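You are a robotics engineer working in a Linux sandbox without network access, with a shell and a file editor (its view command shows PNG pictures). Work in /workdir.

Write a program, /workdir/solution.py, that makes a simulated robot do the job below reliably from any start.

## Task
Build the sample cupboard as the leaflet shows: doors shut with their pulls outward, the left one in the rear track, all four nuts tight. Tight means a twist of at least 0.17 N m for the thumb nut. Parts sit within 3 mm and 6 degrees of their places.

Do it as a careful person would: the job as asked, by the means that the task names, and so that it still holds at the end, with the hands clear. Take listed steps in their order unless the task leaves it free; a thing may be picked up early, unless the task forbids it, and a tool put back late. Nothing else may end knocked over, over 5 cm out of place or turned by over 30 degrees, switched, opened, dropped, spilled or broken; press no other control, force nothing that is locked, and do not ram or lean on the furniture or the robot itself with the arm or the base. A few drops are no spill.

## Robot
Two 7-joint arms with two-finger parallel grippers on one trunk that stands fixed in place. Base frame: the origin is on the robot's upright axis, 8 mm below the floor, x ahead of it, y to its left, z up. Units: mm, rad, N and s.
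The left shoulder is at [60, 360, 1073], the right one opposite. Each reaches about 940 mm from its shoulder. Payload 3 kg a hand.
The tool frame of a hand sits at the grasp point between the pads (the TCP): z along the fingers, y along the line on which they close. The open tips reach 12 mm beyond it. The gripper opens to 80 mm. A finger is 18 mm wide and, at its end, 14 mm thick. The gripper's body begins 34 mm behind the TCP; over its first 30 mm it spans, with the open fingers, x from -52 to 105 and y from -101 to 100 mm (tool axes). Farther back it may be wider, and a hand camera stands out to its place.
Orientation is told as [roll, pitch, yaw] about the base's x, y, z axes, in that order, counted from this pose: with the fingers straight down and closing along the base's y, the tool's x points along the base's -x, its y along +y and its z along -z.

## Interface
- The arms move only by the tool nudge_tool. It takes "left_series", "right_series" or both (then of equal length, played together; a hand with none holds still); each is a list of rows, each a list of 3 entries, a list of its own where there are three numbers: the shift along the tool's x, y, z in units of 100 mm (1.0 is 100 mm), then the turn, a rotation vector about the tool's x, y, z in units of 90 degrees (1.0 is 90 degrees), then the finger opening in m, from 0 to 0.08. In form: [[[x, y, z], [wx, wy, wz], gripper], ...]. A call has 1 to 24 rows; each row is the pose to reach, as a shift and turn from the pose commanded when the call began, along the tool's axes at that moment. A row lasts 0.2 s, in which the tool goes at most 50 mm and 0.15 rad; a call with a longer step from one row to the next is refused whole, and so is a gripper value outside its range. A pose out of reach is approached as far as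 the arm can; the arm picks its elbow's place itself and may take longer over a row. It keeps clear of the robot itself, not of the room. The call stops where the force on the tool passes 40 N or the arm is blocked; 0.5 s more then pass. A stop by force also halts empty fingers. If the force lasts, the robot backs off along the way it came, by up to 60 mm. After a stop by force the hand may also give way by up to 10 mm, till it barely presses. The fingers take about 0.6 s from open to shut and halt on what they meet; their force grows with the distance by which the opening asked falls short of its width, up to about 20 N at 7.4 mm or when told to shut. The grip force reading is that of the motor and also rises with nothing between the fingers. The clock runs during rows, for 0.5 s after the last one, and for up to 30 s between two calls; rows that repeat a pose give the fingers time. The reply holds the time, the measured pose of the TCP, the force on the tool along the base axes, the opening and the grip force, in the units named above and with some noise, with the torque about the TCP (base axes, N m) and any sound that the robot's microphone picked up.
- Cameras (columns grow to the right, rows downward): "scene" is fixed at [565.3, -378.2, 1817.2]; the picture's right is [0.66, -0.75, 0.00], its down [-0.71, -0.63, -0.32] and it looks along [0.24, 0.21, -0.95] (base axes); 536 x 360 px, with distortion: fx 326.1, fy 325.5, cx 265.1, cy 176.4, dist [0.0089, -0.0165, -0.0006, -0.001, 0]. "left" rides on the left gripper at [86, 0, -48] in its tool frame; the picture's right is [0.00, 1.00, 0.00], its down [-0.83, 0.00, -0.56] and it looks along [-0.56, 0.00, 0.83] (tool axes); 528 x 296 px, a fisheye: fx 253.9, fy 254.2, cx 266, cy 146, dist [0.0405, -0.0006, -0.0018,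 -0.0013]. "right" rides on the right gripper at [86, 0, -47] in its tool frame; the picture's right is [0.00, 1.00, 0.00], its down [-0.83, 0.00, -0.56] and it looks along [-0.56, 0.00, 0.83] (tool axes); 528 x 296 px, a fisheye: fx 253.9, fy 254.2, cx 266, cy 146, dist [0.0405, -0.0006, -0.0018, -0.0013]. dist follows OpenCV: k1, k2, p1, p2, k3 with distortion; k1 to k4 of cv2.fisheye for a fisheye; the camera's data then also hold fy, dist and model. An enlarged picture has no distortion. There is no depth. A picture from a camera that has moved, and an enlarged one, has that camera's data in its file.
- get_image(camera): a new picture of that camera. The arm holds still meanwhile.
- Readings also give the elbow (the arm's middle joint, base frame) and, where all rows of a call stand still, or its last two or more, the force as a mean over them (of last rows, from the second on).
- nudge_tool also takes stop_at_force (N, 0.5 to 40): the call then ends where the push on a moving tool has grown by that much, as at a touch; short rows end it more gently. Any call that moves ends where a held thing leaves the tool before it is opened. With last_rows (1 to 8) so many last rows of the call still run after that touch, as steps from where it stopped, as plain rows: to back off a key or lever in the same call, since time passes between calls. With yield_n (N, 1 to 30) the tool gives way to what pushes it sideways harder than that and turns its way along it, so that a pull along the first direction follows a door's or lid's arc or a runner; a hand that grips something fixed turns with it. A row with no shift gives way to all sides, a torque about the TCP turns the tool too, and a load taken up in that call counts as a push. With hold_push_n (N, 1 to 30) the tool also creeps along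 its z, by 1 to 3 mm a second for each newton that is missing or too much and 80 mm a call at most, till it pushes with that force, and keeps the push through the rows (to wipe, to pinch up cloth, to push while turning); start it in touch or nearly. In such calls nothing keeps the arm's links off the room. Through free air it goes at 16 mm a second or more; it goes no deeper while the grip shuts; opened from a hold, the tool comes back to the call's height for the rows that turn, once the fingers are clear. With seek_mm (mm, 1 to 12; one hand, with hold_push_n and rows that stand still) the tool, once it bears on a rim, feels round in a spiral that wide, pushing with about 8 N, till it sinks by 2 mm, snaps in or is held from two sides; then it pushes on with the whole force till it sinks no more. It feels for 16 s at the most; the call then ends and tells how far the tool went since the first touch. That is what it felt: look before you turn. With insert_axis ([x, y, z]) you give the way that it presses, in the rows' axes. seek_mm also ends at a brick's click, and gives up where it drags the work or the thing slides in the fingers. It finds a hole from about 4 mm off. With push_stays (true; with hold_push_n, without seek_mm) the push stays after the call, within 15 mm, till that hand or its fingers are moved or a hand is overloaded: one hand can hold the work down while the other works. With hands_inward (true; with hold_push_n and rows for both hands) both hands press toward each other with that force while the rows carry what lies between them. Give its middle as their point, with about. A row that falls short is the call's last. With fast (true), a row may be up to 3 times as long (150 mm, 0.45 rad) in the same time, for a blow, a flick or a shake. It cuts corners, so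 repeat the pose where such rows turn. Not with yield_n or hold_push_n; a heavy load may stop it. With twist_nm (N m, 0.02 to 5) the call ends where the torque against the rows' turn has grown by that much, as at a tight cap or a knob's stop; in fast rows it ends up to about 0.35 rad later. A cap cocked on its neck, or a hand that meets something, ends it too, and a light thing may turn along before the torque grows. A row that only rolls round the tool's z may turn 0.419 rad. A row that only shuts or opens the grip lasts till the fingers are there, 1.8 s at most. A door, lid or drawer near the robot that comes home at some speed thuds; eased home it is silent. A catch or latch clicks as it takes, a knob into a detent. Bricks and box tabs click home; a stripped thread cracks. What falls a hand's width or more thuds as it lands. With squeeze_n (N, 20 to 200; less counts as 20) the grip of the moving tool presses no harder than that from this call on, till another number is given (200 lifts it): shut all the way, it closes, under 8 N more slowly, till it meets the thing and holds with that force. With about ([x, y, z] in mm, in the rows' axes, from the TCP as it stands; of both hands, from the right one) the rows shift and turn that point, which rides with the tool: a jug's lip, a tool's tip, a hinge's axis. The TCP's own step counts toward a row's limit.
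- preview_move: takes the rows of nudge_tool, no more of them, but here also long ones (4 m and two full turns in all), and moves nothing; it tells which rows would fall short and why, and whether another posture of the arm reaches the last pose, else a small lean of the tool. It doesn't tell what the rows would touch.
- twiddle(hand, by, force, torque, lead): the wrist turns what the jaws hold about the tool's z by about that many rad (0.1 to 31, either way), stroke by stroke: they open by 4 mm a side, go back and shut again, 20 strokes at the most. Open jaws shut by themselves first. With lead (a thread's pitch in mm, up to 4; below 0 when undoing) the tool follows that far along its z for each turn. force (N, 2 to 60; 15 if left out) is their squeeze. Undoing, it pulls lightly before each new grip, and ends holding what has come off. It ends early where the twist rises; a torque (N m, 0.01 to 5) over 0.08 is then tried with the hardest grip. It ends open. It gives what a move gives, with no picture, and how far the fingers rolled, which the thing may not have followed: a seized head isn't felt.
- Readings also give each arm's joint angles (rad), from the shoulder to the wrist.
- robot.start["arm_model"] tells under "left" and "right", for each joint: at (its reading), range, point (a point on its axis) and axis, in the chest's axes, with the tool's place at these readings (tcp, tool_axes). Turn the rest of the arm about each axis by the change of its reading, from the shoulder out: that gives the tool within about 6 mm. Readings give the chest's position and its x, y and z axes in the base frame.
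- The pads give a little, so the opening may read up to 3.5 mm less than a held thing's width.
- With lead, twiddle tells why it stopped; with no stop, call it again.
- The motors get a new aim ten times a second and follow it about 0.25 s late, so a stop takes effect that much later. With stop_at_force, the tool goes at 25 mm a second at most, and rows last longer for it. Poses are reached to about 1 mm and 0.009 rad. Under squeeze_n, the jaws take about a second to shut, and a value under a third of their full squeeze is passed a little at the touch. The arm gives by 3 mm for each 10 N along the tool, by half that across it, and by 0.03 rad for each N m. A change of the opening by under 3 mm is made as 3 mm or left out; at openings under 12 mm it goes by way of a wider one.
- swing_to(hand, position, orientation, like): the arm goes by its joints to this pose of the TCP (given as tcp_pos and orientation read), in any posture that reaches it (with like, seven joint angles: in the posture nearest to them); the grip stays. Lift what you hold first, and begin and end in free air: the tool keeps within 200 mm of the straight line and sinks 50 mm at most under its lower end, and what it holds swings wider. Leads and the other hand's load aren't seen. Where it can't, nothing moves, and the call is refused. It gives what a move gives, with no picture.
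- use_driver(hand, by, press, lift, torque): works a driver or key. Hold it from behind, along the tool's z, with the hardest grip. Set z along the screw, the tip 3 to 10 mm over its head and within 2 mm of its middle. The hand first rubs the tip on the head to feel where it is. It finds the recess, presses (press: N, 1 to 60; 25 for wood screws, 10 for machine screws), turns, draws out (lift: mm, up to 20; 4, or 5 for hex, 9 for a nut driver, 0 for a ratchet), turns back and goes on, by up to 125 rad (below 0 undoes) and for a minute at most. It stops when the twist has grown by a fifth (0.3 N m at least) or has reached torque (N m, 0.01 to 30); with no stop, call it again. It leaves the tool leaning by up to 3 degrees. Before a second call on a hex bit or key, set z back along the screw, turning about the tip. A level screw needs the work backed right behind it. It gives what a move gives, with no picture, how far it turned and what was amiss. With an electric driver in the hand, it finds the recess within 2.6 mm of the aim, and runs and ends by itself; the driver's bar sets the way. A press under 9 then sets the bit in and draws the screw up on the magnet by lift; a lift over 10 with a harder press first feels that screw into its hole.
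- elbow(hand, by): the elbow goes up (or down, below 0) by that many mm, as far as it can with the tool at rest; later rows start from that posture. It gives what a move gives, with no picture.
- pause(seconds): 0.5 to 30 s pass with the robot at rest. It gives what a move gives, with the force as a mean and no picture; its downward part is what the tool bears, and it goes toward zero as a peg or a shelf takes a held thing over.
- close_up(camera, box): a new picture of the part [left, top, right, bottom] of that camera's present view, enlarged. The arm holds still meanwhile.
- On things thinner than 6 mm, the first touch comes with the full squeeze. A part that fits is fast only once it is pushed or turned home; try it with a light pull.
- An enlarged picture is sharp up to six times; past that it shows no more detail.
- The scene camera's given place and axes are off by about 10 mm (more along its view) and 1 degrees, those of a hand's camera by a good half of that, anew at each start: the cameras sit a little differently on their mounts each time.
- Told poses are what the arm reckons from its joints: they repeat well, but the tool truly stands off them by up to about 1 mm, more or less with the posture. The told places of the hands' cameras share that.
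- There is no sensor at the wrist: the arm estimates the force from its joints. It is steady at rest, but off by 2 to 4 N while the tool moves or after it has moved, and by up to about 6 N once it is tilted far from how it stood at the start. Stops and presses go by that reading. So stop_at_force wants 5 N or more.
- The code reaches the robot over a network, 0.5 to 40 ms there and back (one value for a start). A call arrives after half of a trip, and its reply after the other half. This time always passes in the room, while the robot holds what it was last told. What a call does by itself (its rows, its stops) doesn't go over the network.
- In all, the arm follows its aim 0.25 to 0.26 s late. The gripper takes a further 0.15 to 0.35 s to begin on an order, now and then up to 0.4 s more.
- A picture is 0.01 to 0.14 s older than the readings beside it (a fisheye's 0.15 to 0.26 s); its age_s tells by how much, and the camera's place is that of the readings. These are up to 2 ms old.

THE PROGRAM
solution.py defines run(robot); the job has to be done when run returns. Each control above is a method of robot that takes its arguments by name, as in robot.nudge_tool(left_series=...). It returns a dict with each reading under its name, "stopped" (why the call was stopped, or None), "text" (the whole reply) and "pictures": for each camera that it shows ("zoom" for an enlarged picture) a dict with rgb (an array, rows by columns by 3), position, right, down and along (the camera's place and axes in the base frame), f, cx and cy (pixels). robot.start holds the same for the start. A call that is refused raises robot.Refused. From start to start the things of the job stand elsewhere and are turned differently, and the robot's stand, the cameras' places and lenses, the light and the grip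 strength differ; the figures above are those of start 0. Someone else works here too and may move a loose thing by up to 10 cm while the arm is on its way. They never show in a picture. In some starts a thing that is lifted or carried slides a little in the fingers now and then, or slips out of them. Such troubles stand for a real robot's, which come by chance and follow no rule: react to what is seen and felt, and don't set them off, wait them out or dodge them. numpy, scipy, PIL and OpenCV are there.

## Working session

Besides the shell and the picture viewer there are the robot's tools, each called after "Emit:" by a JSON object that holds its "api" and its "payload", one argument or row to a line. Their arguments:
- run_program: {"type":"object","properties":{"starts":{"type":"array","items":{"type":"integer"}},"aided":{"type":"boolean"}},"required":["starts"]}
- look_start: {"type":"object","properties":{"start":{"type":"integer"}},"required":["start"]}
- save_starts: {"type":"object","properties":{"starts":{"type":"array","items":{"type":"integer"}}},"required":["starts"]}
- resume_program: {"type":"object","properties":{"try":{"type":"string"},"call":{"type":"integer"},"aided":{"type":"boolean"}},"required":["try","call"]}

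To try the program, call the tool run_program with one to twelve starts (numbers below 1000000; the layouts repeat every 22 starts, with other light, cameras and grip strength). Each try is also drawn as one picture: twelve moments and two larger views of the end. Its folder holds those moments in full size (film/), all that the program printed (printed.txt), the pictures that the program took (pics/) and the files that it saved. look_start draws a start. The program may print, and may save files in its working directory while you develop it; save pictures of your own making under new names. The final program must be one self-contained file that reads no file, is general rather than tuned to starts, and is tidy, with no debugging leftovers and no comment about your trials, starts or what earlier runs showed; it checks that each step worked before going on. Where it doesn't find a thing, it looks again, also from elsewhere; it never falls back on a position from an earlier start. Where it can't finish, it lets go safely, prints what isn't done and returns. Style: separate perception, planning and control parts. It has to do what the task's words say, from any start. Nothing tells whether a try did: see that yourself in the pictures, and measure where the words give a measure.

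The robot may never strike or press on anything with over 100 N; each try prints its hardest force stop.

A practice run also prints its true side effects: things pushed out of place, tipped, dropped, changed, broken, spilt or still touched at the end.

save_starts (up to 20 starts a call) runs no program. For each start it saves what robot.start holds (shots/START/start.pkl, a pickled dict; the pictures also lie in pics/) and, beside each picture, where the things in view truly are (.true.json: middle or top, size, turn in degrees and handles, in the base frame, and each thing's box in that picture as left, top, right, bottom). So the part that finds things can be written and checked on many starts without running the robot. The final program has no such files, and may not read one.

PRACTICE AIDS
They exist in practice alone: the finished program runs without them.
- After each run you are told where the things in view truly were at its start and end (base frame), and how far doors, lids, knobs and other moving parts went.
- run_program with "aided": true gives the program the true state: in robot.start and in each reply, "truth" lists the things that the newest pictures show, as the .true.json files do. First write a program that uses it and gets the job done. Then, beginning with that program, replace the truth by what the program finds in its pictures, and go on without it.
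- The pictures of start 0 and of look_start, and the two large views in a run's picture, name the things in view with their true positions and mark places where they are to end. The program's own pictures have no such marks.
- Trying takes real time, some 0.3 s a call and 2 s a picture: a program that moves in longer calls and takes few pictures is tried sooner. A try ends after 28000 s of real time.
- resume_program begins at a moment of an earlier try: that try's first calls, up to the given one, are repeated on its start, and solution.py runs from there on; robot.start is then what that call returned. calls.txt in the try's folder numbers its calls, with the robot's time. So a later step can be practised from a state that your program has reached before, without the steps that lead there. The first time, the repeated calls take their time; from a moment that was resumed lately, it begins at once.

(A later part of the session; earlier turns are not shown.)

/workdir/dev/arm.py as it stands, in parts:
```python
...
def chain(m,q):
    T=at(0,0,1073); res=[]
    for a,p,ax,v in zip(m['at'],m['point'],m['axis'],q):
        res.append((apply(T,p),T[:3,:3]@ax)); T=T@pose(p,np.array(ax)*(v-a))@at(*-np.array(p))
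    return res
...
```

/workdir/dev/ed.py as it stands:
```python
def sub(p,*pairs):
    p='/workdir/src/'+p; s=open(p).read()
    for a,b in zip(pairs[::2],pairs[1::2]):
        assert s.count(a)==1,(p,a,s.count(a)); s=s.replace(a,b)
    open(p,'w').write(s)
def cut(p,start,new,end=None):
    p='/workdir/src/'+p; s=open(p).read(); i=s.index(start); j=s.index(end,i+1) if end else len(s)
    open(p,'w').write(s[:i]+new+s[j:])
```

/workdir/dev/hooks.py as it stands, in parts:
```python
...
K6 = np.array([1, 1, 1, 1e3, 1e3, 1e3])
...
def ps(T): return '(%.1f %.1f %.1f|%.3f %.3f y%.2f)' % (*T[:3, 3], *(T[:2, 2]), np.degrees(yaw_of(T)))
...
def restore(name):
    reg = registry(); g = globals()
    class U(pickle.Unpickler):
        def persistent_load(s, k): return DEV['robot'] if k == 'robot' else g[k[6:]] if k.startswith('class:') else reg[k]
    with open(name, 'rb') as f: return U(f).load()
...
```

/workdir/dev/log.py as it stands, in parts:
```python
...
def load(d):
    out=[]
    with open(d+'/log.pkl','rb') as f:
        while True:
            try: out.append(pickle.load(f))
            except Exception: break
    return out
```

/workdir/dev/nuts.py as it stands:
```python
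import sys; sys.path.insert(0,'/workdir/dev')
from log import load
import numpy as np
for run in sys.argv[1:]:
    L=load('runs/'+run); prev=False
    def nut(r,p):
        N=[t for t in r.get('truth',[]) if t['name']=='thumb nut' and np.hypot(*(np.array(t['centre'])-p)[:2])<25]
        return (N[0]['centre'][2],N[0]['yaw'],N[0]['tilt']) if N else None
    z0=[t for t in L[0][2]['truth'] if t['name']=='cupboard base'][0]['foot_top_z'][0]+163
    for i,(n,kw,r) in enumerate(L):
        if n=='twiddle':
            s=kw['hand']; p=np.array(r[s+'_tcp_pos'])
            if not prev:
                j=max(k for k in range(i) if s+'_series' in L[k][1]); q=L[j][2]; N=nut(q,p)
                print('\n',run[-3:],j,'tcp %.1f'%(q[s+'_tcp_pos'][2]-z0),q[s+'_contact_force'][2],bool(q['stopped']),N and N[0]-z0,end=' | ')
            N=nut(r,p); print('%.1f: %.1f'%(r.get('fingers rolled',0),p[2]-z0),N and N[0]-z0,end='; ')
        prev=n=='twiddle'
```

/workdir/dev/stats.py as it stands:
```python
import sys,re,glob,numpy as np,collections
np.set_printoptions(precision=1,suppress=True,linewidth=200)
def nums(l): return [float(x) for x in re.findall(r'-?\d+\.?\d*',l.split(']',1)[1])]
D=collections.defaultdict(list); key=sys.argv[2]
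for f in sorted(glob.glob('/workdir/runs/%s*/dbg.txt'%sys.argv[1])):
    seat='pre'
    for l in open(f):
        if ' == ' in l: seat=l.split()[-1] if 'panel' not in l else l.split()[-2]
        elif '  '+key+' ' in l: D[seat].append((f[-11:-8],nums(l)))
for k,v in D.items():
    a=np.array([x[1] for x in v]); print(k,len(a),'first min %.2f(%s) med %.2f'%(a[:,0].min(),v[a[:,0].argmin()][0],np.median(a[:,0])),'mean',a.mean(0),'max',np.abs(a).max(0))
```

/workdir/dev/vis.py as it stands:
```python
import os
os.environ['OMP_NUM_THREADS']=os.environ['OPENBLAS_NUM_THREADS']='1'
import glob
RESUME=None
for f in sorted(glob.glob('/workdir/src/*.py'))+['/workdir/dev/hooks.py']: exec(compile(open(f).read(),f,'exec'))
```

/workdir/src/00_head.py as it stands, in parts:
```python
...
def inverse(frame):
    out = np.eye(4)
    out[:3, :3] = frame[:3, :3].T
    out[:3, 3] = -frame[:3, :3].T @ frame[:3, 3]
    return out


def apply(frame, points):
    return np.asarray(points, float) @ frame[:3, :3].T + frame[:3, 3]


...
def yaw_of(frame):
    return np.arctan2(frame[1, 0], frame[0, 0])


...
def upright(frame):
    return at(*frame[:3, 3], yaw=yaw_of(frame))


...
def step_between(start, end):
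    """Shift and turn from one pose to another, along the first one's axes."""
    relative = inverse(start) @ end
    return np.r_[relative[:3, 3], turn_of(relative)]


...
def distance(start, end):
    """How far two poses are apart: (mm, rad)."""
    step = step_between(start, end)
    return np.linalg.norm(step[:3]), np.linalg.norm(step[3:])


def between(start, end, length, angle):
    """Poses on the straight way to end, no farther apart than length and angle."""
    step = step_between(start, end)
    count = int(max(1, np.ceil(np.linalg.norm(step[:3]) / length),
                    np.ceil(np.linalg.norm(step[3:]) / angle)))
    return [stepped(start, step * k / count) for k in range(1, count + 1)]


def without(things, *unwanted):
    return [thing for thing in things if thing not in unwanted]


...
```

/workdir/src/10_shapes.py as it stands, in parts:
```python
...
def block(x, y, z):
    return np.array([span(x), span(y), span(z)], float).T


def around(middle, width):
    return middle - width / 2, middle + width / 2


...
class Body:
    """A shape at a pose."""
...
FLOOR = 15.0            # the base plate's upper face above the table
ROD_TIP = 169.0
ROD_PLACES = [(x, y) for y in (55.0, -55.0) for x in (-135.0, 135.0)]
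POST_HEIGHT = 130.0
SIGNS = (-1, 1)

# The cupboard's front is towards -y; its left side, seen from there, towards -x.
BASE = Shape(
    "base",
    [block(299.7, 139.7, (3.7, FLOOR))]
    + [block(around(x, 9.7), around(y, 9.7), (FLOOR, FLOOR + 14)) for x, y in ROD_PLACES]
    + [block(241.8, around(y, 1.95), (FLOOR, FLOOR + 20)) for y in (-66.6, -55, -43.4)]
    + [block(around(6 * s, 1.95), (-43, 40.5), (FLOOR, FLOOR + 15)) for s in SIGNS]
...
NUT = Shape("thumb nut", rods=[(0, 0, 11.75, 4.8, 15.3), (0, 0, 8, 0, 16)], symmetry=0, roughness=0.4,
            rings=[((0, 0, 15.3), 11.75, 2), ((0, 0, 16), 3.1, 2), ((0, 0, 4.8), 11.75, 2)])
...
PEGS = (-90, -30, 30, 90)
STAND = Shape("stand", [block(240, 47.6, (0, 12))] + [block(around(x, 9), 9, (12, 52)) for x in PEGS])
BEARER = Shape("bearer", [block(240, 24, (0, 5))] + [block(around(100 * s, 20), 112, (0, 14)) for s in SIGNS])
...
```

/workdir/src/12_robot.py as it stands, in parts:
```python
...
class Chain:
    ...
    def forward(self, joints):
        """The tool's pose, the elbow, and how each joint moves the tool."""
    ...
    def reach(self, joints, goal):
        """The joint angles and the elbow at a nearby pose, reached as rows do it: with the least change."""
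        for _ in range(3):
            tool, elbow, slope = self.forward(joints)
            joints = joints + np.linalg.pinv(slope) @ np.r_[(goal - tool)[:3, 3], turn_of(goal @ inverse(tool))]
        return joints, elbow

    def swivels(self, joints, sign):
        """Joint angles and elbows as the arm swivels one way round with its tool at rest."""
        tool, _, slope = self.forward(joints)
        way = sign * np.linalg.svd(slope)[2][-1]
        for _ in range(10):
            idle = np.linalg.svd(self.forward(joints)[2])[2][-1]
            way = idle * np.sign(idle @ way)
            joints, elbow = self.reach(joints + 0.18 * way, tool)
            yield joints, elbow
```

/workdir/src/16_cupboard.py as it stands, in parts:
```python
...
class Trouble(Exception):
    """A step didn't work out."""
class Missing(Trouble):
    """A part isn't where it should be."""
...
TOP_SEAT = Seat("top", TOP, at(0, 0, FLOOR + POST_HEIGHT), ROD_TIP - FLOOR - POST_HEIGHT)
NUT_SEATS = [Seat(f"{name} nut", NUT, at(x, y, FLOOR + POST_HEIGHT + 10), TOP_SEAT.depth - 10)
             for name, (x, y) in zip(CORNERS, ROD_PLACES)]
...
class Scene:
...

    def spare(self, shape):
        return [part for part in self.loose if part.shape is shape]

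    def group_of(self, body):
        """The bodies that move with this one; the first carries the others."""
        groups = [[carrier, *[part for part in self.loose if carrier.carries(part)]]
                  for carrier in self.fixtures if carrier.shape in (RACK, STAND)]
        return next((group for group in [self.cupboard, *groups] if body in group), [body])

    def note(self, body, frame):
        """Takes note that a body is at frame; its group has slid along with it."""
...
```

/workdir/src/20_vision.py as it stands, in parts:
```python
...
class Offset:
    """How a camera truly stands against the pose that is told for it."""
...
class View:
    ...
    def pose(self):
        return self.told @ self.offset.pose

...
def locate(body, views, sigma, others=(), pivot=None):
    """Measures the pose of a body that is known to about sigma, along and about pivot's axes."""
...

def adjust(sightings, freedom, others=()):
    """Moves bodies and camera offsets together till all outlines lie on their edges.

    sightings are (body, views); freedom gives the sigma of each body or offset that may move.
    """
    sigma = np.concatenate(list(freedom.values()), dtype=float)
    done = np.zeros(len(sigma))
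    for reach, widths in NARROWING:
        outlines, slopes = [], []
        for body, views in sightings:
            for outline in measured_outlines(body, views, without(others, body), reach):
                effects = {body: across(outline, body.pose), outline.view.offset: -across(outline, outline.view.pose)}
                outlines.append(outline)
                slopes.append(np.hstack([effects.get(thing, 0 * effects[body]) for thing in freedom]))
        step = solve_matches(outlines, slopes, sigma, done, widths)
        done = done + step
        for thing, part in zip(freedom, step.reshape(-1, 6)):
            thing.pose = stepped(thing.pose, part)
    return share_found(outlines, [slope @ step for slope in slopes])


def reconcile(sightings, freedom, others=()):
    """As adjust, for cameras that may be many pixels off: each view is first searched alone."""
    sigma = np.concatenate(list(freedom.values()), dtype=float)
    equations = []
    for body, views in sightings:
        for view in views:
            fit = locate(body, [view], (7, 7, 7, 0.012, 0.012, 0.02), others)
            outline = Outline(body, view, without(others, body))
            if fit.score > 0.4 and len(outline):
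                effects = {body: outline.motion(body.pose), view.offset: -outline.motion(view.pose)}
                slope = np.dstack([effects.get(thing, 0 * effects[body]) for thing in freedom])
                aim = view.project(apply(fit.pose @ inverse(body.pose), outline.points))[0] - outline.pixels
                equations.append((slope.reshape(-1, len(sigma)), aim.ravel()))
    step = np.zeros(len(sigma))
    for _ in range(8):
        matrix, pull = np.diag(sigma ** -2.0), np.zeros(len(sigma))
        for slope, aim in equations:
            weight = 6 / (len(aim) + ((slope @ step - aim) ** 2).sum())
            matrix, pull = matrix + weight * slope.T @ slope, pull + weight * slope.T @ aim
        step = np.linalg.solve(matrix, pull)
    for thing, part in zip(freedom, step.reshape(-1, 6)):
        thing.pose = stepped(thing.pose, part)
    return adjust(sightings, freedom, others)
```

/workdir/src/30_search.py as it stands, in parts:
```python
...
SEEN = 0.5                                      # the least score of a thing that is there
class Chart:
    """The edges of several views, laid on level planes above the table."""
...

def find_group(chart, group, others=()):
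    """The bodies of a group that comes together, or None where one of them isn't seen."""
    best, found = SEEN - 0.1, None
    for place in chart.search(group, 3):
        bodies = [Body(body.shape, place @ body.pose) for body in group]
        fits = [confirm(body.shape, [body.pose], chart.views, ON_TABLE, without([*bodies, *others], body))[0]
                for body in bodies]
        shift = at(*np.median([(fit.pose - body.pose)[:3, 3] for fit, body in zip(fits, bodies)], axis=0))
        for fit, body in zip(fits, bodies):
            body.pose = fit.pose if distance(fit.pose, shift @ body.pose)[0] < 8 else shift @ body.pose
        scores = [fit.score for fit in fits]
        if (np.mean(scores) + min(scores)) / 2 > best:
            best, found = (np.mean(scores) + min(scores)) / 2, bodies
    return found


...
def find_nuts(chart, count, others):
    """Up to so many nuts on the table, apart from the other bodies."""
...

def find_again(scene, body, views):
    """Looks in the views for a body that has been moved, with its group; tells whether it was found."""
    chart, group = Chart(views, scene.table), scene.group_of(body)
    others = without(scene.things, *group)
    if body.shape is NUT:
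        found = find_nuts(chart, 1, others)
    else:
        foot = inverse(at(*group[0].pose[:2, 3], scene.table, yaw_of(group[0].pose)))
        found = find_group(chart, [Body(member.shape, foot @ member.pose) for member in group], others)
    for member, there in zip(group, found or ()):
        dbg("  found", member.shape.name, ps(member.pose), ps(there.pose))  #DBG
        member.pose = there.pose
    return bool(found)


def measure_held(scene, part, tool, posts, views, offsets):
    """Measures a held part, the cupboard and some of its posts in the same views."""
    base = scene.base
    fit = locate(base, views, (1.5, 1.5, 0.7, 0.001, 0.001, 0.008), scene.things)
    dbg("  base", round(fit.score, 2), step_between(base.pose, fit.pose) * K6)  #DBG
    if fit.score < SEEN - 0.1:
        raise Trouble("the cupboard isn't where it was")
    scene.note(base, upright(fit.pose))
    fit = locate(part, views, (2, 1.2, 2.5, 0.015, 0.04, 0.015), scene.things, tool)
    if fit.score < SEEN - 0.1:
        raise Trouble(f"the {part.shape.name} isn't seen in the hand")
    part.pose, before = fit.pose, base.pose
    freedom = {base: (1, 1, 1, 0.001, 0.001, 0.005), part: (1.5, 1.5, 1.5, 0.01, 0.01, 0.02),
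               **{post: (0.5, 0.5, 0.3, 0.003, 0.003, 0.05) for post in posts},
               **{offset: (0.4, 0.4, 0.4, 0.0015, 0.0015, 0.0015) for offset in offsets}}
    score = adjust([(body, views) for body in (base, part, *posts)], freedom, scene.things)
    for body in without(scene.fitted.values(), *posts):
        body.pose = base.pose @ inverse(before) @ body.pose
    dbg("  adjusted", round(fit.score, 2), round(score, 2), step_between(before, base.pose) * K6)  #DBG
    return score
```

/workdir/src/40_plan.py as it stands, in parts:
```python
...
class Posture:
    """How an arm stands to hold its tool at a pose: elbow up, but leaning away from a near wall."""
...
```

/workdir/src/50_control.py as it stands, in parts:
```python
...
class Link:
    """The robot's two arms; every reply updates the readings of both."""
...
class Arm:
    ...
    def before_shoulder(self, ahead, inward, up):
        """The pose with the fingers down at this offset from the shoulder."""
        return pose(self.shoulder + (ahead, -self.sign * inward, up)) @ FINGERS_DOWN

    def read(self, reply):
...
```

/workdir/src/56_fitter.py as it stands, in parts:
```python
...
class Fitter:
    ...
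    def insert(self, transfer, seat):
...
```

```bash
cd /workdir && cat dev/synth.py; cat dev/x0.py | head -60; python3 - <<'E'
import sys; sys.path.insert(0,'dev')
from log import load
L=load('runs/017_start134')
for i,(n,kw,r) in enumerate(L):
    if n in('preview_move','swing_to','elbow'):
        print(i,n,{k:(len(v) if 'series' in k else v) for k,v in kw.items()}, r if isinstance(r,str) else {k:v for k,v in r.items() if k not in ('text','pictures','truth') and not k.startswith(('left_','right_','chest'))})
print(L[0][2].keys())
E
```

```text
exec(open('/workdir/dev/vis.py').read())
import json
for L in range(22):
    if 110+L in (110,113,115,118,119,121,122,126,128,130): continue
    th={}
    for c in ['scene','left','right']:
        for t in json.load(open(f'shots/{L}/pics/000_{c}.true.json'))['things']: th[(t['name'],tuple(t['centre']))]=t
    B=[]
    for t in th.values():
        sh=NAMES[t['name']]; B.append(Body(sh,at(*t['centre'],yaw=np.radians(t['yaw']))@at(*-sh.middle)))
    base=[b for b in B if b.shape is BASE][0]; scene=Scene(base); scene.loose=without(B,base)
    for n in scene.spare(NUT): n.pose[2,3]=scene.table
    P=scene.spare(POST); stand=placed(P[0].pose,np.mean([p.pose[:3,3] for p in P],0)-12*UP); rack=scene.spare(BACK)[0].pose@inverse(RACKED[2].pose)
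    sh=scene.spare(SHELF)[0]; a=np.mean([wrap(yaw_of(T)+np.pi/2,np.pi) for T in (stand,rack,base.pose,sh.pose)])
    scene.fixtures=[Body(RACK,rack),Body(STAND,stand@at(yaw=np.pi/2)),Body(LEAFLET,at(*sh.pose[:3,3],yaw=yaw_of(sh.pose) if yaw_of(sh.pose)<0 else yaw_of(sh.pose)-np.pi)@at(y=80)@LEANING_LEAFLET.pose)]
    q=apply(at(yaw=-a),np.concatenate([b.corners for b in scene.things])); c=at(yaw=a)@at(min(q[:,0].min()-15,apply(at(yaw=-a),base.corners)[:,0].min()-100),q[:,1].max()+150,scene.table)
    scene.room=[Body(TABLE,c),Body(WALL,c)]; rng=np.random.default_rng(L)
    while len(scene.spare(NUT))<4:
        n=Body(NUT,at(*base.pose[:3,3],yaw=a)@at(-rng.uniform(100,170),rng.uniform(-180,180)))
        if clearance([n],scene.things)>20 and scene.edge_gap(n)>10: scene.loose.append(n)
    save(f'/tmp/S{110+L}.pkl',(scene,restore('/tmp/S110.pkl')[1])); print(L,len(scene.loose),end='; ')
import numpy as np, pickle, time
from scipy.spatial.transform import Rotation as Rot
R0=np.diag([-1.,1.,-1.])
def rot(v): return Rot.from_rotvec(v).as_matrix()
def rz(a): return rot([0,0,a])
def ry(a): return rot([0,a,0])
def rx(a): return rot([a,0,0])
def rv(R): return Rot.from_matrix(R).as_rotvec()
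def from_rpy(o): return Rot.from_euler('xyz',o).as_matrix()@R0
def to_rpy(R): return Rot.from_matrix(R@R0).as_euler('xyz')
CAMP=np.array([86,0,-47.5]); CAMR=np.array([[0,1,0],[-.8267,0,-.5627],[-.5627,0,.8267]]).T
class Arm:
    def __init__(s,robot,side):
        s.robot=robot; s.side=side; s.take(robot.start); s.sync(); s.gap=0.08
    def take(s,r):
        s.r=r; s.mp=np.array(r[s.side+'_tcp_pos']); s.mR=from_rpy(r[s.side+'_orientation'])
    def sync(s): s.p=s.mp.copy(); s.R=s.mR.copy()
    def move(s,p,R=None,gap=None,step=45,**kw):
        R=s.R if R is None else R; p=np.array(p,float)
        if gap is not None: s.gap=gap
        while True:
            d=s.R.T@(p-s.p); w=rv(s.R.T@R)
            n=int(max(1,np.ceil(np.linalg.norm(d)/step),np.ceil(np.linalg.norm(w)/0.14)))
            m=min(n,24)
            rows=[[list(d*k/n/100),list(w*k/n/(np.pi/2)),s.gap] for k in range(1,m+1)]
            t=time.time()
            r=s.robot.nudge_tool(**{s.side+'_series':rows},**kw)
            s.take(r); s.p=s.p+s.R@d*m/n; s.R=s.R@rot(w*m/n)
            print(s.side,'move',m,'rows %.2fs'%(time.time()-t),'clock',r['clock'],'err',np.round(s.mp-s.p,1),np.round(rv(s.mR@s.R.T),3),'F',r[s.side+'_contact_force'],r['stopped'],list(r['pictures']))
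            if r['stopped'] or np.linalg.norm(s.mp-s.p)>5:
                print(r['text']); s.sync(); return r
            if m==n: return r
    def look(s,target,dist,yaw=0,pitch=0):
        R=rz(yaw)@ry(pitch)@R0
        c=np.array(target)-dist*(R@CAMR)[:,2]
        return s.move(c-R@CAMP,R)
def fish(u,v):
    r=np.hypot(u,v)+1e-12; t=np.arctan(r); d=t*(1+.0405*t*t)
    return np.array([266+253.9*d*u/r,146+254.2*d*v/r])
def zoom(robot,a,target,half):
    C=a.mR@CAMR; c=a.mp+a.mR@CAMP
    q=C.T@(np.array(target)-c); u,v=q[:2]/q[2]; h=half/q[2]
    l=fish(u-h,v); r=fish(u+h,v); m=fish(u,v)
    hh=max(4,(r[0]-l[0])/8)
    box=[float(max(0,l[0])),float(np.clip(m[1]-hh,0,288)),float(min(528,r[0])),float(np.clip(m[1]+hh,8,296))]
    try:
        z=robot.close_up(camera=a.side,box=box)['pictures']['zoom']
        print('zoom',np.round(box,1),'want',np.round([u,v,h],3),'got',np.round([(263.5-z['cx'])/z['f'],(263.5-z['cy'])/z['f'],264/z['f']],3),z['rgb'].shape)
    except robot.Refused as e: print('refused',box,e)
def still(a,n=2,**kw):
    r=a.robot.nudge_tool(**{a.side+'_series':[[[0,0,0],[0,0,0],a.gap]]*n},**kw); a.take(r)
    print(a.side,'still F',r[a.side+'_contact_force'],'M',r[a.side+'_moment'],'gap',r[a.side+'_finger_gap'],'grip',r[a.side+'_grip_force'],'err',np.round(a.mp-a.p,1),r['stopped'])
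    return rTraceback (most recent call last):
  File "<stdin>", line 3, in <module>
  File "/workdir/dev/log.py", line 27, in load
    with open(d+'/log.pkl','rb') as f:
         ~~~~^^^^^^^^^^^^^^^^^^^
FileNotFoundError: [Errno 2] No such file or directory: 'runs/017_start134/log.pkl'
```

```bash
cd /workdir && python3 - <<'E'
import sys; sys.path.insert(0,'dev')
from log import load
import pickle
L=load('runs/016_start134')
k=0
for i,(n,kw,r) in enumerate(L):
    if n=='twiddle' and k<6:
        k+=1
        s=kw['hand']
        print(i,kw,r['clock'],r[s+'_tcp_pos'],r[s+'_orientation'],r[s+'_finger_gap'],r['stopped'],{k:v for k,v in r.items() if k not in ('text','pictures','truth','stopped','clock') and not k.startswith(('left_','right_','chest'))})
S=pickle.load(open('shots/0/start.pkl','rb'))
print(S['arm_model']['left'])
print([ (t['name'],list(t.keys())) for t in L[0][2]['truth']][:2])
E
python3 dev/nuts.py 016_start134 016_start133
```

```text
639 {'hand': 'right', 'by': 31, 'lead': 2.0, 'torque': 0.3} 958.8 [552.6, -141.0, 926.3] [0.026, 0.021, -1.332] 37.7 None {'fingers rolled': 18.151, 'strokes': 7}
640 {'hand': 'right', 'by': 31, 'lead': 2.0, 'torque': 0.3} 1018.3 [553.0, -141.1, 922.5] [0.017, 0.016, -1.345] 35.9 None {'fingers rolled': 15.708, 'strokes': 6}
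641 {'hand': 'right', 'by': 31, 'lead': 2.0, 'torque': 0.3} 1060.9 [553.1, -141.1, 921.0] [-0.016, -0.012, 1.63] 36.0 the twist at the wrist rose to the torque asked for {'fingers rolled': 6.353, 'strokes': 5}
673 {'hand': 'left', 'by': 31, 'lead': 2.0, 'torque': 0.3} 1170.6 [661.4, -149.1, 925.0] [0.033, -0.002, 2.185] 38.9 None {'fingers rolled': 18.151, 'strokes': 7}
674 {'hand': 'left', 'by': 31, 'lead': 2.0, 'torque': 0.3} 1231.2 [661.4, -149.0, 922.7] [0.03, 0.0, 2.175] 35.9 None {'fingers rolled': 15.708, 'strokes': 6}
675 {'hand': 'left', 'by': 31, 'lead': 2.0, 'torque': 0.3} 1275.7 [660.8, -149.6, 921.1] [-0.028, 0.002, -0.833] 36.0 the twist at the wrist rose to the torque asked for {'fingers rolled': 7.016, 'strokes': 5}
{'at': [0.30857, 0.36076, 0.03735, 1.64358, -0.01501, 1.13813, 0.34924], 'range': [[-2.86234, 2.86234], [-1.72788, 1.72788], [-2.86234, 2.86234], [0.10472, 3.03687], [-2.86234, 2.86234], [-0.57596, 3.12414], [-3.64774, 2.07694]], 'point': [[60.0, 360.0, 0.0], [60.0, 360.0, 0.0], [166.3, 326.1, 295.7], [238.8, 299.7, 266.6], [599.2, 169.6, 180.2], [599.2, 169.6, 180.2], [681.8, 139.5, 73.1]], 'axis': [[0.0, 0.0, -1.0], [0.3038, 0.9527, 0.0], [-0.3363, 0.1072, -0.9356], [0.3369, 0.9414, -0.0132], [-0.8526, 0.311, 0.4199], [0.3429, 0.9394, 0.0004], [0.0005, -0.0006, 1.0]], 'slides': [False, False, False, False, False, False, False], 'tcp': [681.7, 139.5, -26.9], 'tool_axes': [[-1.0, 0.0008, 0.0005], [0.0008, 1.0, 0.0006], [-0.0005, 0.0006, -1.0]]}
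[('cupboard base', ['name', 'centre', 'size', 'yaw', 'tilt', 'foot_top_z']), ('corner post', ['name', 'centre', 'size', 'yaw', 'tilt', 'foot_top_z'])]

 134 637 tcp 19.1 4.1 False 11.0 | 18.2: 16.3 5.0; 15.7: 12.5 2.0; 6.4: 11.0 1.0; 
 134 671 tcp 17.9 -0.2 False None | 18.2: 15.0 None; 15.7: 12.7 None; 7.0: 11.1 None; 
 134 714 tcp 17.2 -0.2 False 10.0 | 18.7: 11.6 5.0; 16.2: 9.9 2.0; 5.9: 9.2 1.0; 
 134 748 tcp 18.1 -0.7 False 11.0 | 19.0: 15.5 5.0; 15.7: 13.0 2.0; 5.7: 12.2 1.0; 
 133 681 tcp 21.7 1.4 True 14.0 | 3.0: 19.0 None; 
 133 722 tcp 15.9 1.2 False 9.0 | 18.5: 12.7 4.0; 18.7: 10.2 1.0; 3.2: 10.3 1.0; 
 133 763 tcp 18.3 0.4 False 10.0 | 18.3: 14.7 4.0; 18.9: 10.7 1.0; 2.4: 10.1 1.0; 
```

```bash
cd /workdir && ls runs/017_start134; cat runs/017_start134/printed.txt | cut -c1-400 | head -60; cat solution.py | head -70
```

```text
calls.txt
film
film.png
o.txt
pics
printed.txt
solution.py
import numpy as np, sys
def run(robot):
    g={'__name__':'x'}; exec(open('/workdir/dev/ik.py').read(),g); globals().update({k:v for k,v in g.items() if k!='run'})
    ch=Chain(robot.start,'right'); link=Link(robot); arm=link.arms[1]; f=open('o.txt','w')
    arm.move(arm.before_shoulder(330,0,110)); r=robot.pause(seconds=0.5)
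    def like(q,G,d):
        n0=None
        for k in range(12):
            T,J,_,_=ch.fk(q); n=np.linalg.svd(J)[2][-1]; n*=np.sign(n[2]); q=q+np.linalg.pinv(J)@np.r_[(G-T)[:3,3]/1000,turn_of(G@inverse(T))]+(k<10)*n*d/10
        return q
    for d,sh,yaw in ((0.5,0,0),(-0.15,0,0),(-0.9,0,0),(0.5,120,0.5),(0,0,0.6)):
        q=np.array(r['right_joint angles']); G=spun(at(sh)@tool_of(r,'right'),yaw); ql=like(q,spun(at(sh)@ch.fk(q)[0],yaw),d); t=r['clock']
        r=robot.swing_to(hand='right',position=G[:3,3].tolist(),orientation=Rotation.from_matrix((G@FINGERS_DOWN)[:3,:3]).as_euler('xyz').tolist(),like=ql.tolist())
        print(round(r['clock']-t,1),ql-q,r['right_joint angles']-ql,step_between(G,tool_of(r,'right'))*K6,extra(r),r['stopped'],ch.fk(np.array(r['right_joint angles']))[2][3]-r['right_elbow'],file=f)
        r=robot.nudge_tool(right_series=[[[0,0,0],[0,0,0],0.08]]*2); print('   ',step_between(G,tool_of(r,'right'))*K6,file=f)
    for rows in ([[[0,0,-0.3],[0,0,0],0.08]],[[[0,0,-0.3],[0,0,0],0.08],[[0,0,-9],[0,0,0],0.08]]):
        r=robot.preview_move(right_series=rows); print({k:v for k,v in r.items() if k!='text'},file=f)
```

```bash
cd /workdir && cut -c1-700 runs/017_start134/o.txt; cat dev/q7.py; ls dev; grep -n "peg\|PEG" dev/*.py | head
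```

```text
1.3 [-0.35 -0.02  0.25 -0.    0.17  0.01 -0.18] [-0.01 -0.    0.01 -0.    0.01  0.   -0.01] [ 0.3 -0.4  0.3  0.   0.   0. ] {} None [-0.34  0.12 -0.55]
    [ 0.4 -0.3  0.2  0.   0.   0. ]
0.9 [ 0.1   0.01 -0.07  0.   -0.05 -0.01  0.06] [ 0.01  0.   -0.01  0.   -0.01  0.    0.01] [-0.2 -0.4  0.1  0.   0.   0. ] {} None [-0.66  0.39 -0.19]
    [-0.3  0.1  0.1  0.   0.   0. ]
1.7 [ 0.62 -0.04 -0.45 -0.01 -0.31  0.02  0.33] [-0.02  0.    0.01  0.    0.01 -0.01 -0.01] [-0.2  0.5 -0.2 -2.  -1.   2. ] {} None [-0.14  0.58 -0.07]
    [-0.1  0.4 -0.2 -2.  -1.   2. ]
1.6 [-0.15  0.41  0.08 -0.29  0.13 -0.11 -0.65] [-0.01  0.    0.01 -0.    0.    0.    0.  ] [-0.45 -0.02  0.1   0.    0.99  4.  ] {} None [0.4  0.13 0.25]
    [-0.14  0.26  0.1   2.01 -1.01  6.  ]
1.5 [ 0.09 -0.01 -0.07 -0.   -0.03  0.   -0.58] [-0.   -0.    0.    0.    0.   -0.   -0.01] [ 0.31 -0.27  0.1  -0.    2.   -4.  ] {} None [-0.63  0.29 -0.57]
    [ 0.31 -0.27  0.2  -0.    2.   -0.  ]
{'stopped': None, 'every row is in reach': '', 'truth': [{'name': 'cupboard base', 'centre': [714.0, 8.0, 832.0], 'size': [300.0, 140.0, 169.0], 'yaw': -94.0, 'tilt': 0, 'foot_top_z': [747.0, 917.0]}, {'name': 'corner post', 'centre': [666.0, -248.0, 824.0], 'size': [26.0, 26.0, 130.0], 'yaw': -80.0, 'tilt': 0, 'foot_top_z': [759.0, 889.0]}, {'name': 'corner post', 'centre': [725.0, -237.0, 824.0], 'size': [26.0, 26.0, 130.0], 'yaw': -80.0, 'tilt': 0, 'foot_top_z': [759.0, 889.0]}, {'name': 'corner post', 'centre': [784.0, -227.0, 824.0], 'size': [26.0, 26.0, 130.0], 'yaw': -80.0, 'tilt': 0, 'foot_top_z': [759.0, 889.0]}, {'name': 'corner post', 'centre': [843.0, -216.0, 824.0], 'size': [26.
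{'stopped': None, 'right hand would fall short': 'row 2 (row 2: the arm is stretched; short by 594.0 mm and 0.0 rad; no clear posture reaches the last pose from here)', 'truth': [{'name': 'cupboard base', 'centre': [714.0, 8.0, 832.0], 'size': [300.0, 140.0, 169.0], 'yaw': -94.0, 'tilt': 0, 'foot_top_z': [747.0, 917.0]}, {'name': 'corner post', 'centre': [666.0, -248.0, 824.0], 'size': [26.0, 26.0, 130.0], 'yaw': -80.0, 'tilt': 0, 'foot_top_z': [759.0, 889.0]}, {'name': 'corner post', 'centre': [725.0, -237.0, 824.0], 'size': [26.0, 26.0, 130.0], 'yaw': -80.0, 'tilt': 0, 'foot_top_z': [759.0, 889.0]}, {'name': 'corner post', 'centre': [784.0, -227.0, 824.0], 'size': [26.0, 26.0, 130.0], 'yaw
__name__='x'
exec(open('/workdir/dev/rehearse.py').read().replace("exec(open('/workdir/dev/vis.py').read())","__name__='__main__'; exec(open('/workdir/dev/vis.py').read()); __name__='x'"))
ims=[]
for S in sys.argv[1:]:
    job=restore(f'/tmp/F{S}.pkl')['job']; scene=job.scene; arms=job.arms
    seats=without(NUT_SEATS,*scene.fitted); print(S,ps(scene.base.pose)); ims.append(chart_image(scene))
    site=Site(arms,NUT,scene.obstacles)
    for seat in seats: print('  ',seat.name,ps(scene.base.pose@seat.pose),{a.side:min([round(t.cost,1) for t in seatings(site,seat,scene.base.pose) if t.arm is a],default=None) for a in arms})
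    for nut in scene.spare(NUT):
        s=Site(arms,NUT,without(scene.obstacles,nut))
        print('  ',ps(nut.pose),'room %.0f'%clearance([nut],[scene.base],200),[{a.side:min([round(t.cost,1) for t in s.taking(s.all_transfers(sq),nut) if t.arm is a],default=None) for a in arms} for sq in (True,False)])
cv2.imwrite("/tmp/b.png",np.hstack(ims))
__pycache__
all.sh
arm.py
calls.py
ctl0.py
d
e1.py
e2.py
e3.py
e4.py
e5.py
e6.py
e7.py
e8.py
e9.py
ed.py
g1.py
g2.py
hooks.py
ik.py
log.py
m1.py
maps.py
nuts.py
q1.py
q2.py
q3.py
q4.py
q5.py
q6.py
q7.py
rehearse.py
s7.py
slides.py
stats.py
stops.py
swiv.py
synth.py
t1.py
t2.py
t3.py
t4.py
t5.py
tri.py
vis.py
x0.py
```

```bash
cd /workdir && python3 - <<'E'
exec(open('/workdir/dev/vis.py').read())
import json,collections
class R: start=pickle.load(open('shots/0/start.pkl','rb')); Refused=KeyError
link=Link(R); arm=link.arms[0]
for spot in ((620,220,-27),(450,200,-150),(250,80,110),(600,400,-150)):
    goal=arm.before_shoulder(*spot); q=arm.joints
    for f in between(arm.tool,goal,20,0.07): q,e=arm.chain.reach(q,f)
    out=[]
    for k,(q2,e2) in enumerate(arm.chain.swivels(q,1)):
        d=distance(goal,arm.chain.forward((q+q2)/2)[0]); out.append('%.0f:%.1f/%.3f'%(np.linalg.norm(e2-e),*d))
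    print(spot,e,Posture(arm,goal).elbow,*out[:7])
    # roll drift
    q2=q
    for k in range(22): q2,e2=arm.chain.reach(q2,goal@at(yaw=0.142*(k+1)))
    print('   roll +3.1: elbow moves',e2-e,q2-q)
c=collections.Counter()
for f in glob.glob('shots/*/pics/000_scene.true.json'):
    for t in json.load(open(f))['things']: c[t['name'],t['tilt']]+=1
print(c)
E
```

```text
(620, 220, -27) [ 237.02  300.11 1340.69] [ 236.    297.47 1340.73] 10:0.4/0.001 21:1.7/0.003 32:4.0/0.008 44:7.6/0.015 57:12.6/0.025 72:19.5/0.039 88:28.5/0.058
   roll +3.1: elbow moves [11.36 30.53 -2.69] [-0.33  0.03  0.39 -0.   -0.16  0.01 -3.03]
(450, 200, -150) [ 155.11  319.17 1382.7 ] [ 154.53  317.88 1382.68] 3:0.1/0.000 6:0.3/0.001 9:0.7/0.001 12:1.2/0.003 15:2.1/0.004 19:3.3/0.007 25:5.1/0.011
   roll +3.1: elbow moves [0.99 2.64 0.03] [-0.12  0.    0.12  0.   -0.01 -0.   -3.12]
(250, 80, 110) [-143.32  421.3  1321.38] [-160.38  332.67 1312.73] 33:0.4/0.000 66:1.5/0.001 99:3.3/0.003 133:6.0/0.006 167:9.5/0.010 202:13.9/0.014 237:19.2/0.020
   roll +3.1: elbow moves [160.07 207.96 -68.56] [ 0.96 -0.24 -0.54 -0.04 -0.51  0.21 -2.47]
(600, 400, -150) [ 285.6   222.23 1264.52] [ 279.6   213.43 1264.92] 14:0.7/0.001 29:2.7/0.005 44:6.2/0.013 60:11.3/0.023 76:18.2/0.037 92:27.1/0.056 109:37.9/0.079
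   roll +3.1: elbow moves [ 37.54  55.19 -16.94] [-0.39  0.1   0.53 -0.02 -0.42  0.07 -2.91]
Counter({('corner post', 0): 160, ('thumb nut', 0): 120, ('side panel', 0): 80, ('sliding door', 0): 80, ('cupboard base', 0): 40, ('back panel', 0): 40, ('divider panel', 0): 40, ('lipped shelf', 0): 40, ('cupboard top', 0): 40})
```

```bash
cd /workdir && python3 dev/stats.py 016 inspected | cut -c1-200; ls runs/016_start134/*.pkl | xargs -n1 basename | sed 's/_.*//' | sort | uniq -c; grep -h inspected runs/016_start1{33,34,38,40,41,42}/dbg.txt | awk '{print}' | tail -0; for s in 134 138 142 133; do W=120 dev/d 016_start$s inspected | tail -4; done
```

```text
post 37 first min 0.56(142) med 0.71 mean [0.7 0.2 0.  0.2 0.3 0.6 4.6] max [ 0.8  3.5  3.2  2.6 19.5 10.4 85.3]
back 9 first min 0.74(136) med 0.81 mean [ 0.8 -0.2 -0.   0.3  3.8  1.5  0.8] max [ 0.9  1.   1.3  1.  16.7  4.8  9.5]
side 18 first min 0.62(138) med 0.82 mean [ 0.8  0.3  0.2  0.2  4.1 -0.5  0.7] max [ 0.9  1.8  1.9  1.9 17.3 10.1  7.1]
divider 8 first min 0.73(142) med 0.82 mean [ 0.8 -0.1 -0.4  0.5 -7.6 -0.3  1.4] max [ 0.9  2.   1.7  1.  28.7  7.   8.1]
shelf 8 first min 0.77(138) med 0.81 mean [ 0.8 -0.2 -0.2  0.2  3.4  0.2  1.2] max [ 0.8  0.7  1.9  0.8 22.7  6.   7. ]
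door 16 first min 0.69(138) med 0.78 mean [ 0.8  0.2  0.2  0.2  0.8 -0.2  0.4] max [ 0.9  1.7  1.4  1.1 13.7  7.2  5.1]
top 8 first min 0.62(142) med 0.76 mean [ 0.7  0.  -0.1 -0.5  1.  -0.6  1.3] max [0.8 1.3 0.8 3.1 5.3 3.8 3.5]
nut 24 first min 0.30(140) med 0.68 mean [ 0.6 -0.3 -0.3 -0.6  3.5 -3.4 -0. ] max [ 0.8  3.6  5.8  6.8 30.2 16.9  0.1]
      1 facing
     16 inspect
     16 job
      1 log.pkl
     22 measure
     16 sight
      1 start
646 inspected 0.73 [1.36 -1.04 -0.09 -3.34 -11.73 0.02]
680 inspected 0.66 [-0.01 -2.1 -0.02 18.77 -1.39 -0.02]
723 inspected 0.7 [-2.2 -0.11 -0.24 18.56 0.18 -0.01]
757 inspected 0.71 [-0.76 0.55 -0.16 -10.91 -13.07 0.01]
697 inspected 0.62 [2.6 1.43 -0.42 -15.3 -8.15 -0.01]
732 inspected 0.65 [-3.65 -2.83 -0.23 23.91 -9.37 0.01]
772 inspected 0.64 [0.45 0.21 -0.73 30.19 11.77 -0.01]
809 inspected 0.64 [3.14 1.15 -0.14 -4.07 11.19 -0.06]
712 inspected 0.72 [1.28 0.86 -0.37 -24.83 -3.62 0.]
752 inspected 0.75 [-1.55 0.21 -0.35 10.47 -9.6 -0.01]
793 inspected 0.62 [-0.27 0.51 -0.12 10.11 3.86 0.02]
830 inspected 0.62 [-1.56 -0.14 -1.59 -20.9 7.25 -0.03]
646 inspected 0.85 [-0.01 0.67 -0.1 1.59 -2.1 0.4]
689 inspected 0.34 [-0.23 0.94 -6.81 -6.15 0.64 0.01]
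731 inspected 0.73 [-1.3 -0.14 -0.31 13.98 -9.03 -0.01]
772 inspected 0.71 [1.05 -1.04 0.57 17.84 0.88 0.01]
```

```bash
cd /workdir && cp -r src /tmp/src_before && python3 - <<'E'
exec(open('/workdir/dev/ed.py').read())
sub('10_shapes.py','[block(around(x, 9), 9, (12, 52)) for x in PEGS]','[block(around(x, 7.5), 7.5, (12, 37)) for x in PEGS]')
sub('12_robot.py','for _ in range(10):','for _ in range(8):','joints + 0.18 * way','joints + 0.28 * way')
sub('20_vision.py','def adjust(sightings','''def relocate(body, views, sigma, others, pivot=None):
    """As locate, for a body that now and then is a few times farther off."""
    near, far = (locate(body, views, np.multiply(sigma, factor), others, pivot) for factor in (1, 3))
    return far if far.score > near.score + 0.04 else near


def adjust(sightings''')
sub('30_search.py','''def find_group(chart, group, others=()):
    """The bodies of a group that comes together, or None where one of them isn't seen."""
    best, found = SEEN - 0.1, None
''','''def find_group(chart, group, others, least=SEEN - 0.1):
    """The bodies of a group that comes together, or None where they aren't seen well enough."""
    best, found = least, None
''')
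cut('30_search.py','def find_again','''def find_again(scene, body, views):
    """Looks in the views for a body that has been moved, with its group; tells whether it was found."""
    chart, group = Chart(views, scene.table), scene.group_of(body)
    others = without(scene.things, *group)
    if body.shape is NUT:
        found = find_nuts(chart, 1, others)
        if not found and TOP_SEAT in scene.fitted:
            found = [nut for nut in find_nuts(Chart(views, scene.table + ROOF), 1, others) if scene.is_over_base(nut)]
    else:
        foot = inverse(at(*group[0].pose[:2, 3], scene.table, yaw_of(group[0].pose)))
        found = find_group(chart, [Body(member.shape, foot @ member.pose) for member in group], others, SEEN)
    if found:
        dbg("  found", body.shape.name, ps(group[0].pose), ps(found[0].pose))  #DBG
        scene.note(group[0], found[0].pose)
    return bool(found)


# ======================================================================
# Perception: measuring parts against the cupboard
# ======================================================================


def track_cupboard(scene, landmark, views):
    """Measures where the cupboard stands, by one of its parts; tells whether that was seen."""
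    fit = relocate(landmark, views, (1.5, 1.5, 0.5, 0.001, 0.001, 0.008), scene.things)
    dbg("  tracked", round(fit.score, 2), step_between(landmark.pose, fit.pose) * K6)  #DBG
    if fit.score > SEEN - 0.1:
        scene.note(scene.base, upright(fit.pose @ inverse(landmark.pose) @ scene.base.pose))
    return fit.score > SEEN - 0.1


def measure_held(scene, part, tool, posts, views, offsets):
    """Measures a held part, the cupboard and some of its posts in the same views."""
    base = scene.base
    if not track_cupboard(scene, base, views):
        raise Missing(base)
    fit = relocate(part, views, (2, 1.0, 2.5, 0.012, 0.04, 0.012), scene.things, tool)
    if fit.score < SEEN - 0.1:
        raise Trouble(f"the {part.shape.name} isn't seen in the hand")
    part.pose, before = fit.pose, base.pose
    freedom = {base: (1, 1, 1, 0.001, 0.001, 0.005), part: (1.5, 1.5, 1.5, 0.01, 0.01, 0.02),
               **{post: (0.5, 0.5, 0.3, 0.003, 0.003, 0.05) for post in posts},
               **{offset: (0.4, 0.4, 0.4, 0.0015, 0.0015, 0.0015) for offset in offsets}}
    score = (  #DBG
    adjust([(body, views) for body in (base, part, *posts)], freedom, scene.things)
    )  #DBG
    for body in without(scene.fitted.values(), *posts):
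        body.pose = base.pose @ inverse(before) @ body.pose
    dbg("  adjusted", round(fit.score, 2), round(score, 2), step_between(before, base.pose) * K6)  #DBG


def measure_fitted(scene, part, views):
    """The pose of a part that was let go in the cupboard; None if it isn't seen."""
    if TOP_SEAT in scene.fitted:
        track_cupboard(scene, scene.fitted[TOP_SEAT], views)
    for view in views:
        view.offset = Offset(view.offset.pose)
        adjust([(body, [view]) for body in scene.cupboard], {view.offset: (1, 1, 1, 0.002, 0.002, 0.002)}, scene.things)
    fit = relocate(part, views, (1.5, 1.5, 2, 0.02, 0.012, 0.02), scene.things)
    dbg("  inspected", round(fit.score, 2), step_between(part.pose, fit.pose) * K6)  #DBG
    return fit.pose if fit.score > SEEN - 0.05 else None


''')
sub('16_cupboard.py','''    def spare(self, shape):''','''    def is_over_base(self, body):
        return bool((np.abs(apply(inverse(self.base.pose), body.middle)) < BASE.high)[:2].all())

    def spare(self, shape):''','at(x, y, FLOOR + POST_HEIGHT + 10), TOP_SEAT.depth - 10)','at(x, y, ROOF), ROD_TIP - ROOF)')
sub('10_shapes.py','POST_HEIGHT = 130.0\n','POST_HEIGHT = 130.0\nROOF = FLOOR + POST_HEIGHT + 10     # the top\'s upper face\n')
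E
cat > dev/q8.py <<'E'
exec(open('/workdir/dev/vis.py').read())
rows={}
LOG=[]
def dbg(*a): LOG.append(a)
for f in sorted(sum([glob.glob(f'/workdir/runs/016_start{s}/inspect_*.pkl') for s in sys.argv[1:]],[])):
    D=restore(f); sc=D['scene']; p=D['part']
    seat=[s for s in sc.fitted if sc.fitted[s] is p][0]; del sc.fitted[seat]; sc.loose.append(p)
    rel=inverse(sc.base.pose)@p.pose
    t=time.time(); T=measure_fitted(sc,p,D['views']); score=LOG[-1][1]
    d=step_between(sc.base.pose@rel,T) if T is not None else np.zeros(6)
    far=np.abs(apply(T,p.shape.middle)-apply(sc.base.pose@rel,p.shape.middle)) if T is not None else np.zeros(3)
    rows.setdefault(p.shape.name,[]).append((score,np.linalg.norm(far),np.linalg.norm(d[3:]),time.time()-t,far[2]))
    if score<0.55 or np.linalg.norm(far)>1.8: print(f[-22:],seat.name,len(D['views']),score,d*K6,far)
for k,v in rows.items(): v=np.array(v); print(k,len(v),'min score %.2f'%v[:,0].min(),'med',np.median(v,0),'max',v.max(0))
E
python3 dev/q8.py 133 134 138 > /tmp/o1 2>&1 & python3 dev/q8.py 140 141 142 > /tmp/o2 2>&1; wait; cat /tmp/o1 /tmp/o2
```

```text
rt133/inspect_0689.pkl front left nut 2 0.35 [0. 0. 0. 0. 0. 0.] [0. 0. 0.]
rt138/inspect_0459.pkl right side panel 2 0.61 [ 1.74 -1.14 -1.42  3.85 -4.57 -5.97] [1.62 1.15 1.44]
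rt138/inspect_0569.pkl left door 2 0.65 [ 1.68  0.97  1.53 16.38 -3.89  2.59] [0.17 1.42 1.53]
rt138/inspect_0659.pkl top 2 0.63 [ 2.18  0.44 -2.96 -7.52  3.19  0.86] [0.95 2.12 2.96]
corner post 12 min score 0.61 med [0.78 0.4  0.01 0.36 0.24] max [0.83 1.58 0.01 0.39 1.11]
back panel 3 min score 0.80 med [0.87 0.36 0.01 0.35 0.18] max [0.89 1.15 0.02 0.37 0.28]
side panel 6 min score 0.61 med [0.86 0.53 0.01 0.34 0.27] max [0.92 2.45 0.01 0.36 1.44]
divider 3 min score 0.79 med [0.84 1.47 0.01 0.29 0.58] max [0.88 1.61 0.02 0.3  0.62]
shelf 3 min score 0.77 med [0.81 0.66 0.01 0.39 0.31] max [0.83 1.61 0.01 0.4  0.74]
door 6 min score 0.65 med [0.83 0.74 0.   0.4  0.22] max [0.85 2.09 0.02 0.41 1.53]
top 3 min score 0.63 med [0.72 0.76 0.01 0.44 0.32] max [0.83 3.76 0.01 0.45 2.96]
thumb nut 11 min score 0.35 med [0.71 0.77 0.02 0.48 0.05] max [0.84 1.25 0.03 0.51 0.44]
rt140/inspect_0815.pkl front left nut 2 0.53 [ -4.13   7.1  -13.09 -22.11 -37.     3.48] [ 4.78  7.05 13.1 ]
rt141/inspect_0515.pkl divider 2 0.79 [-2.29  0.24 -0.46 -5.95  5.04  2.7 ] [2.07 0.64 0.46]
rt141/inspect_0792.pkl front right nut 2 0.4 [0. 0. 0. 0. 0. 0.] [0. 0. 0.]
rt142/inspect_0281.pkl front right post 2 0.67 [ 1.87 -0.54  2.32  5.97  5.57  7.54] [0.56 2.35 2.32]
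rt142/inspect_0830.pkl rear right nut 2 0.65 [ -2.97   0.82  -1.8  -21.38   6.67  -1.19] [0.52 3.03 1.8 ]
corner post 12 min score 0.63 med [0.76 0.83 0.01 0.36 0.49] max [0.83 3.35 0.05 0.39 2.32]
back panel 3 min score 0.82 med [0.83 0.88 0.   0.35 0.77] max [0.9  1.42 0.01 0.35 0.83]
side panel 6 min score 0.81 med [0.85 0.7  0.01 0.35 0.24] max [0.89 1.03 0.02 0.36 0.56]
divider 3 min score 0.79 med [0.86 0.38 0.01 0.3  0.34] max [0.87 2.21 0.03 0.32 0.46]
shelf 3 min score 0.79 med [0.84 0.81 0.   0.4  0.18] max [0.84 1.39 0.01 0.4  0.2 ]
door 6 min score 0.77 med [0.82 0.74 0.   0.4  0.22] max [0.87 1.78 0.01 0.4  0.58]
top 3 min score 0.68 med [0.79 0.8  0.   0.42 0.34] max [0.81 1.77 0.01 0.42 0.48]
thumb nut 12 min score 0.40 med [0.73 0.89 0.02 0.47 0.2 ] max [ 0.79 15.63  0.04  0.52 13.1 ]
```

```bash
cd /workdir && python3 - <<'E'
exec(open('/workdir/dev/ed.py').read())
sub('30_search.py','''    if TOP_SEAT in scene.fitted:
        track_cupboard(scene, scene.fitted[TOP_SEAT], views)
''','''    track_cupboard(scene, scene.fitted.get(TOP_SEAT, scene.base), views)
''')
E
sed -i 's/score,d\*K6,far)/score,d*K6,LOG[-2][1:])/' dev/q8.py
python3 dev/q8.py 133 134 138 > /tmp/o1 2>&1 & python3 dev/q8.py 140 141 142 > /tmp/o2 2>&1; wait; cat /tmp/o1 /tmp/o2 | grep pkl
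```

```text
rt133/inspect_0555.pkl left door 2 0.77 [ -1.49  -6.23   0.67 -49.42  -0.05  -1.09] (0.87, array([ 0.96,  0.45,  0.  ,  0.47,  0.02, -0.09]))
rt133/inspect_0689.pkl front left nut 2 0.35 [0. 0. 0. 0. 0. 0.] (0.8, array([ 0.32,  0.34, -0.1 ,  0.61,  0.15,  4.39]))
rt138/inspect_0569.pkl left door 2 0.67 [ 1.83  0.93  1.09  3.08 -3.32  3.7 ] (0.72, array([-0.03, -0.75, -0.63, -0.65, -0.51,  0.13]))
rt138/inspect_0612.pkl right door 2 0.68 [ 1.31 -0.27 -0.04  0.58  7.56 -1.03] (0.66, array([ 1.62, -0.48,  0.26, -1.14, -2.36, -2.37]))
rt140/inspect_0815.pkl front left nut 2 0.53 [ -4.13   7.1  -13.09 -22.11 -37.     3.48] (0.73, array([-0.07, -0.14, -0.5 , -1.03,  0.03, -3.87]))
rt141/inspect_0552.pkl shelf 2 0.79 [ 2.62  0.14  0.13 -4.94  5.37 -5.71] (0.82, array([ 0.04, -0.15,  0.28, -0.38, -0.18, -0.26]))
rt141/inspect_0587.pkl left door 2 0.81 [ 1.82 -0.08  0.62 -2.22  3.09 -0.19] (0.75, array([-1.61, -0.28, -0.82,  0.31, -0.27,  3.81]))
rt141/inspect_0792.pkl front right nut 2 0.4 [0. 0. 0. 0. 0. 0.] (0.73, array([-0.1 , -1.5 ,  0.49, -3.54, -0.42, -0.12]))
rt142/inspect_0281.pkl front right post 2 0.64 [ 2.31 -0.33 -0.13 11.1   3.03 -9.6 ] (0.72, array([-1.17, -0.78,  0.6 , -0.1 , -1.09,  5.5 ]))
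rt142/inspect_0330.pkl rear right post 2 0.59 [ 0.22  2.63  0.13  4.97 -2.45  1.83] (0.7, array([-0.37,  0.93, -0.02, -1.02,  1.53,  3.66]))
rt142/inspect_0830.pkl rear right nut 2 0.65 [ -2.97   0.82  -1.8  -21.38   6.67  -1.19] (0.54, array([-1.45,  1.52,  0.1 ,  1.35, -1.54,  1.16]))
```

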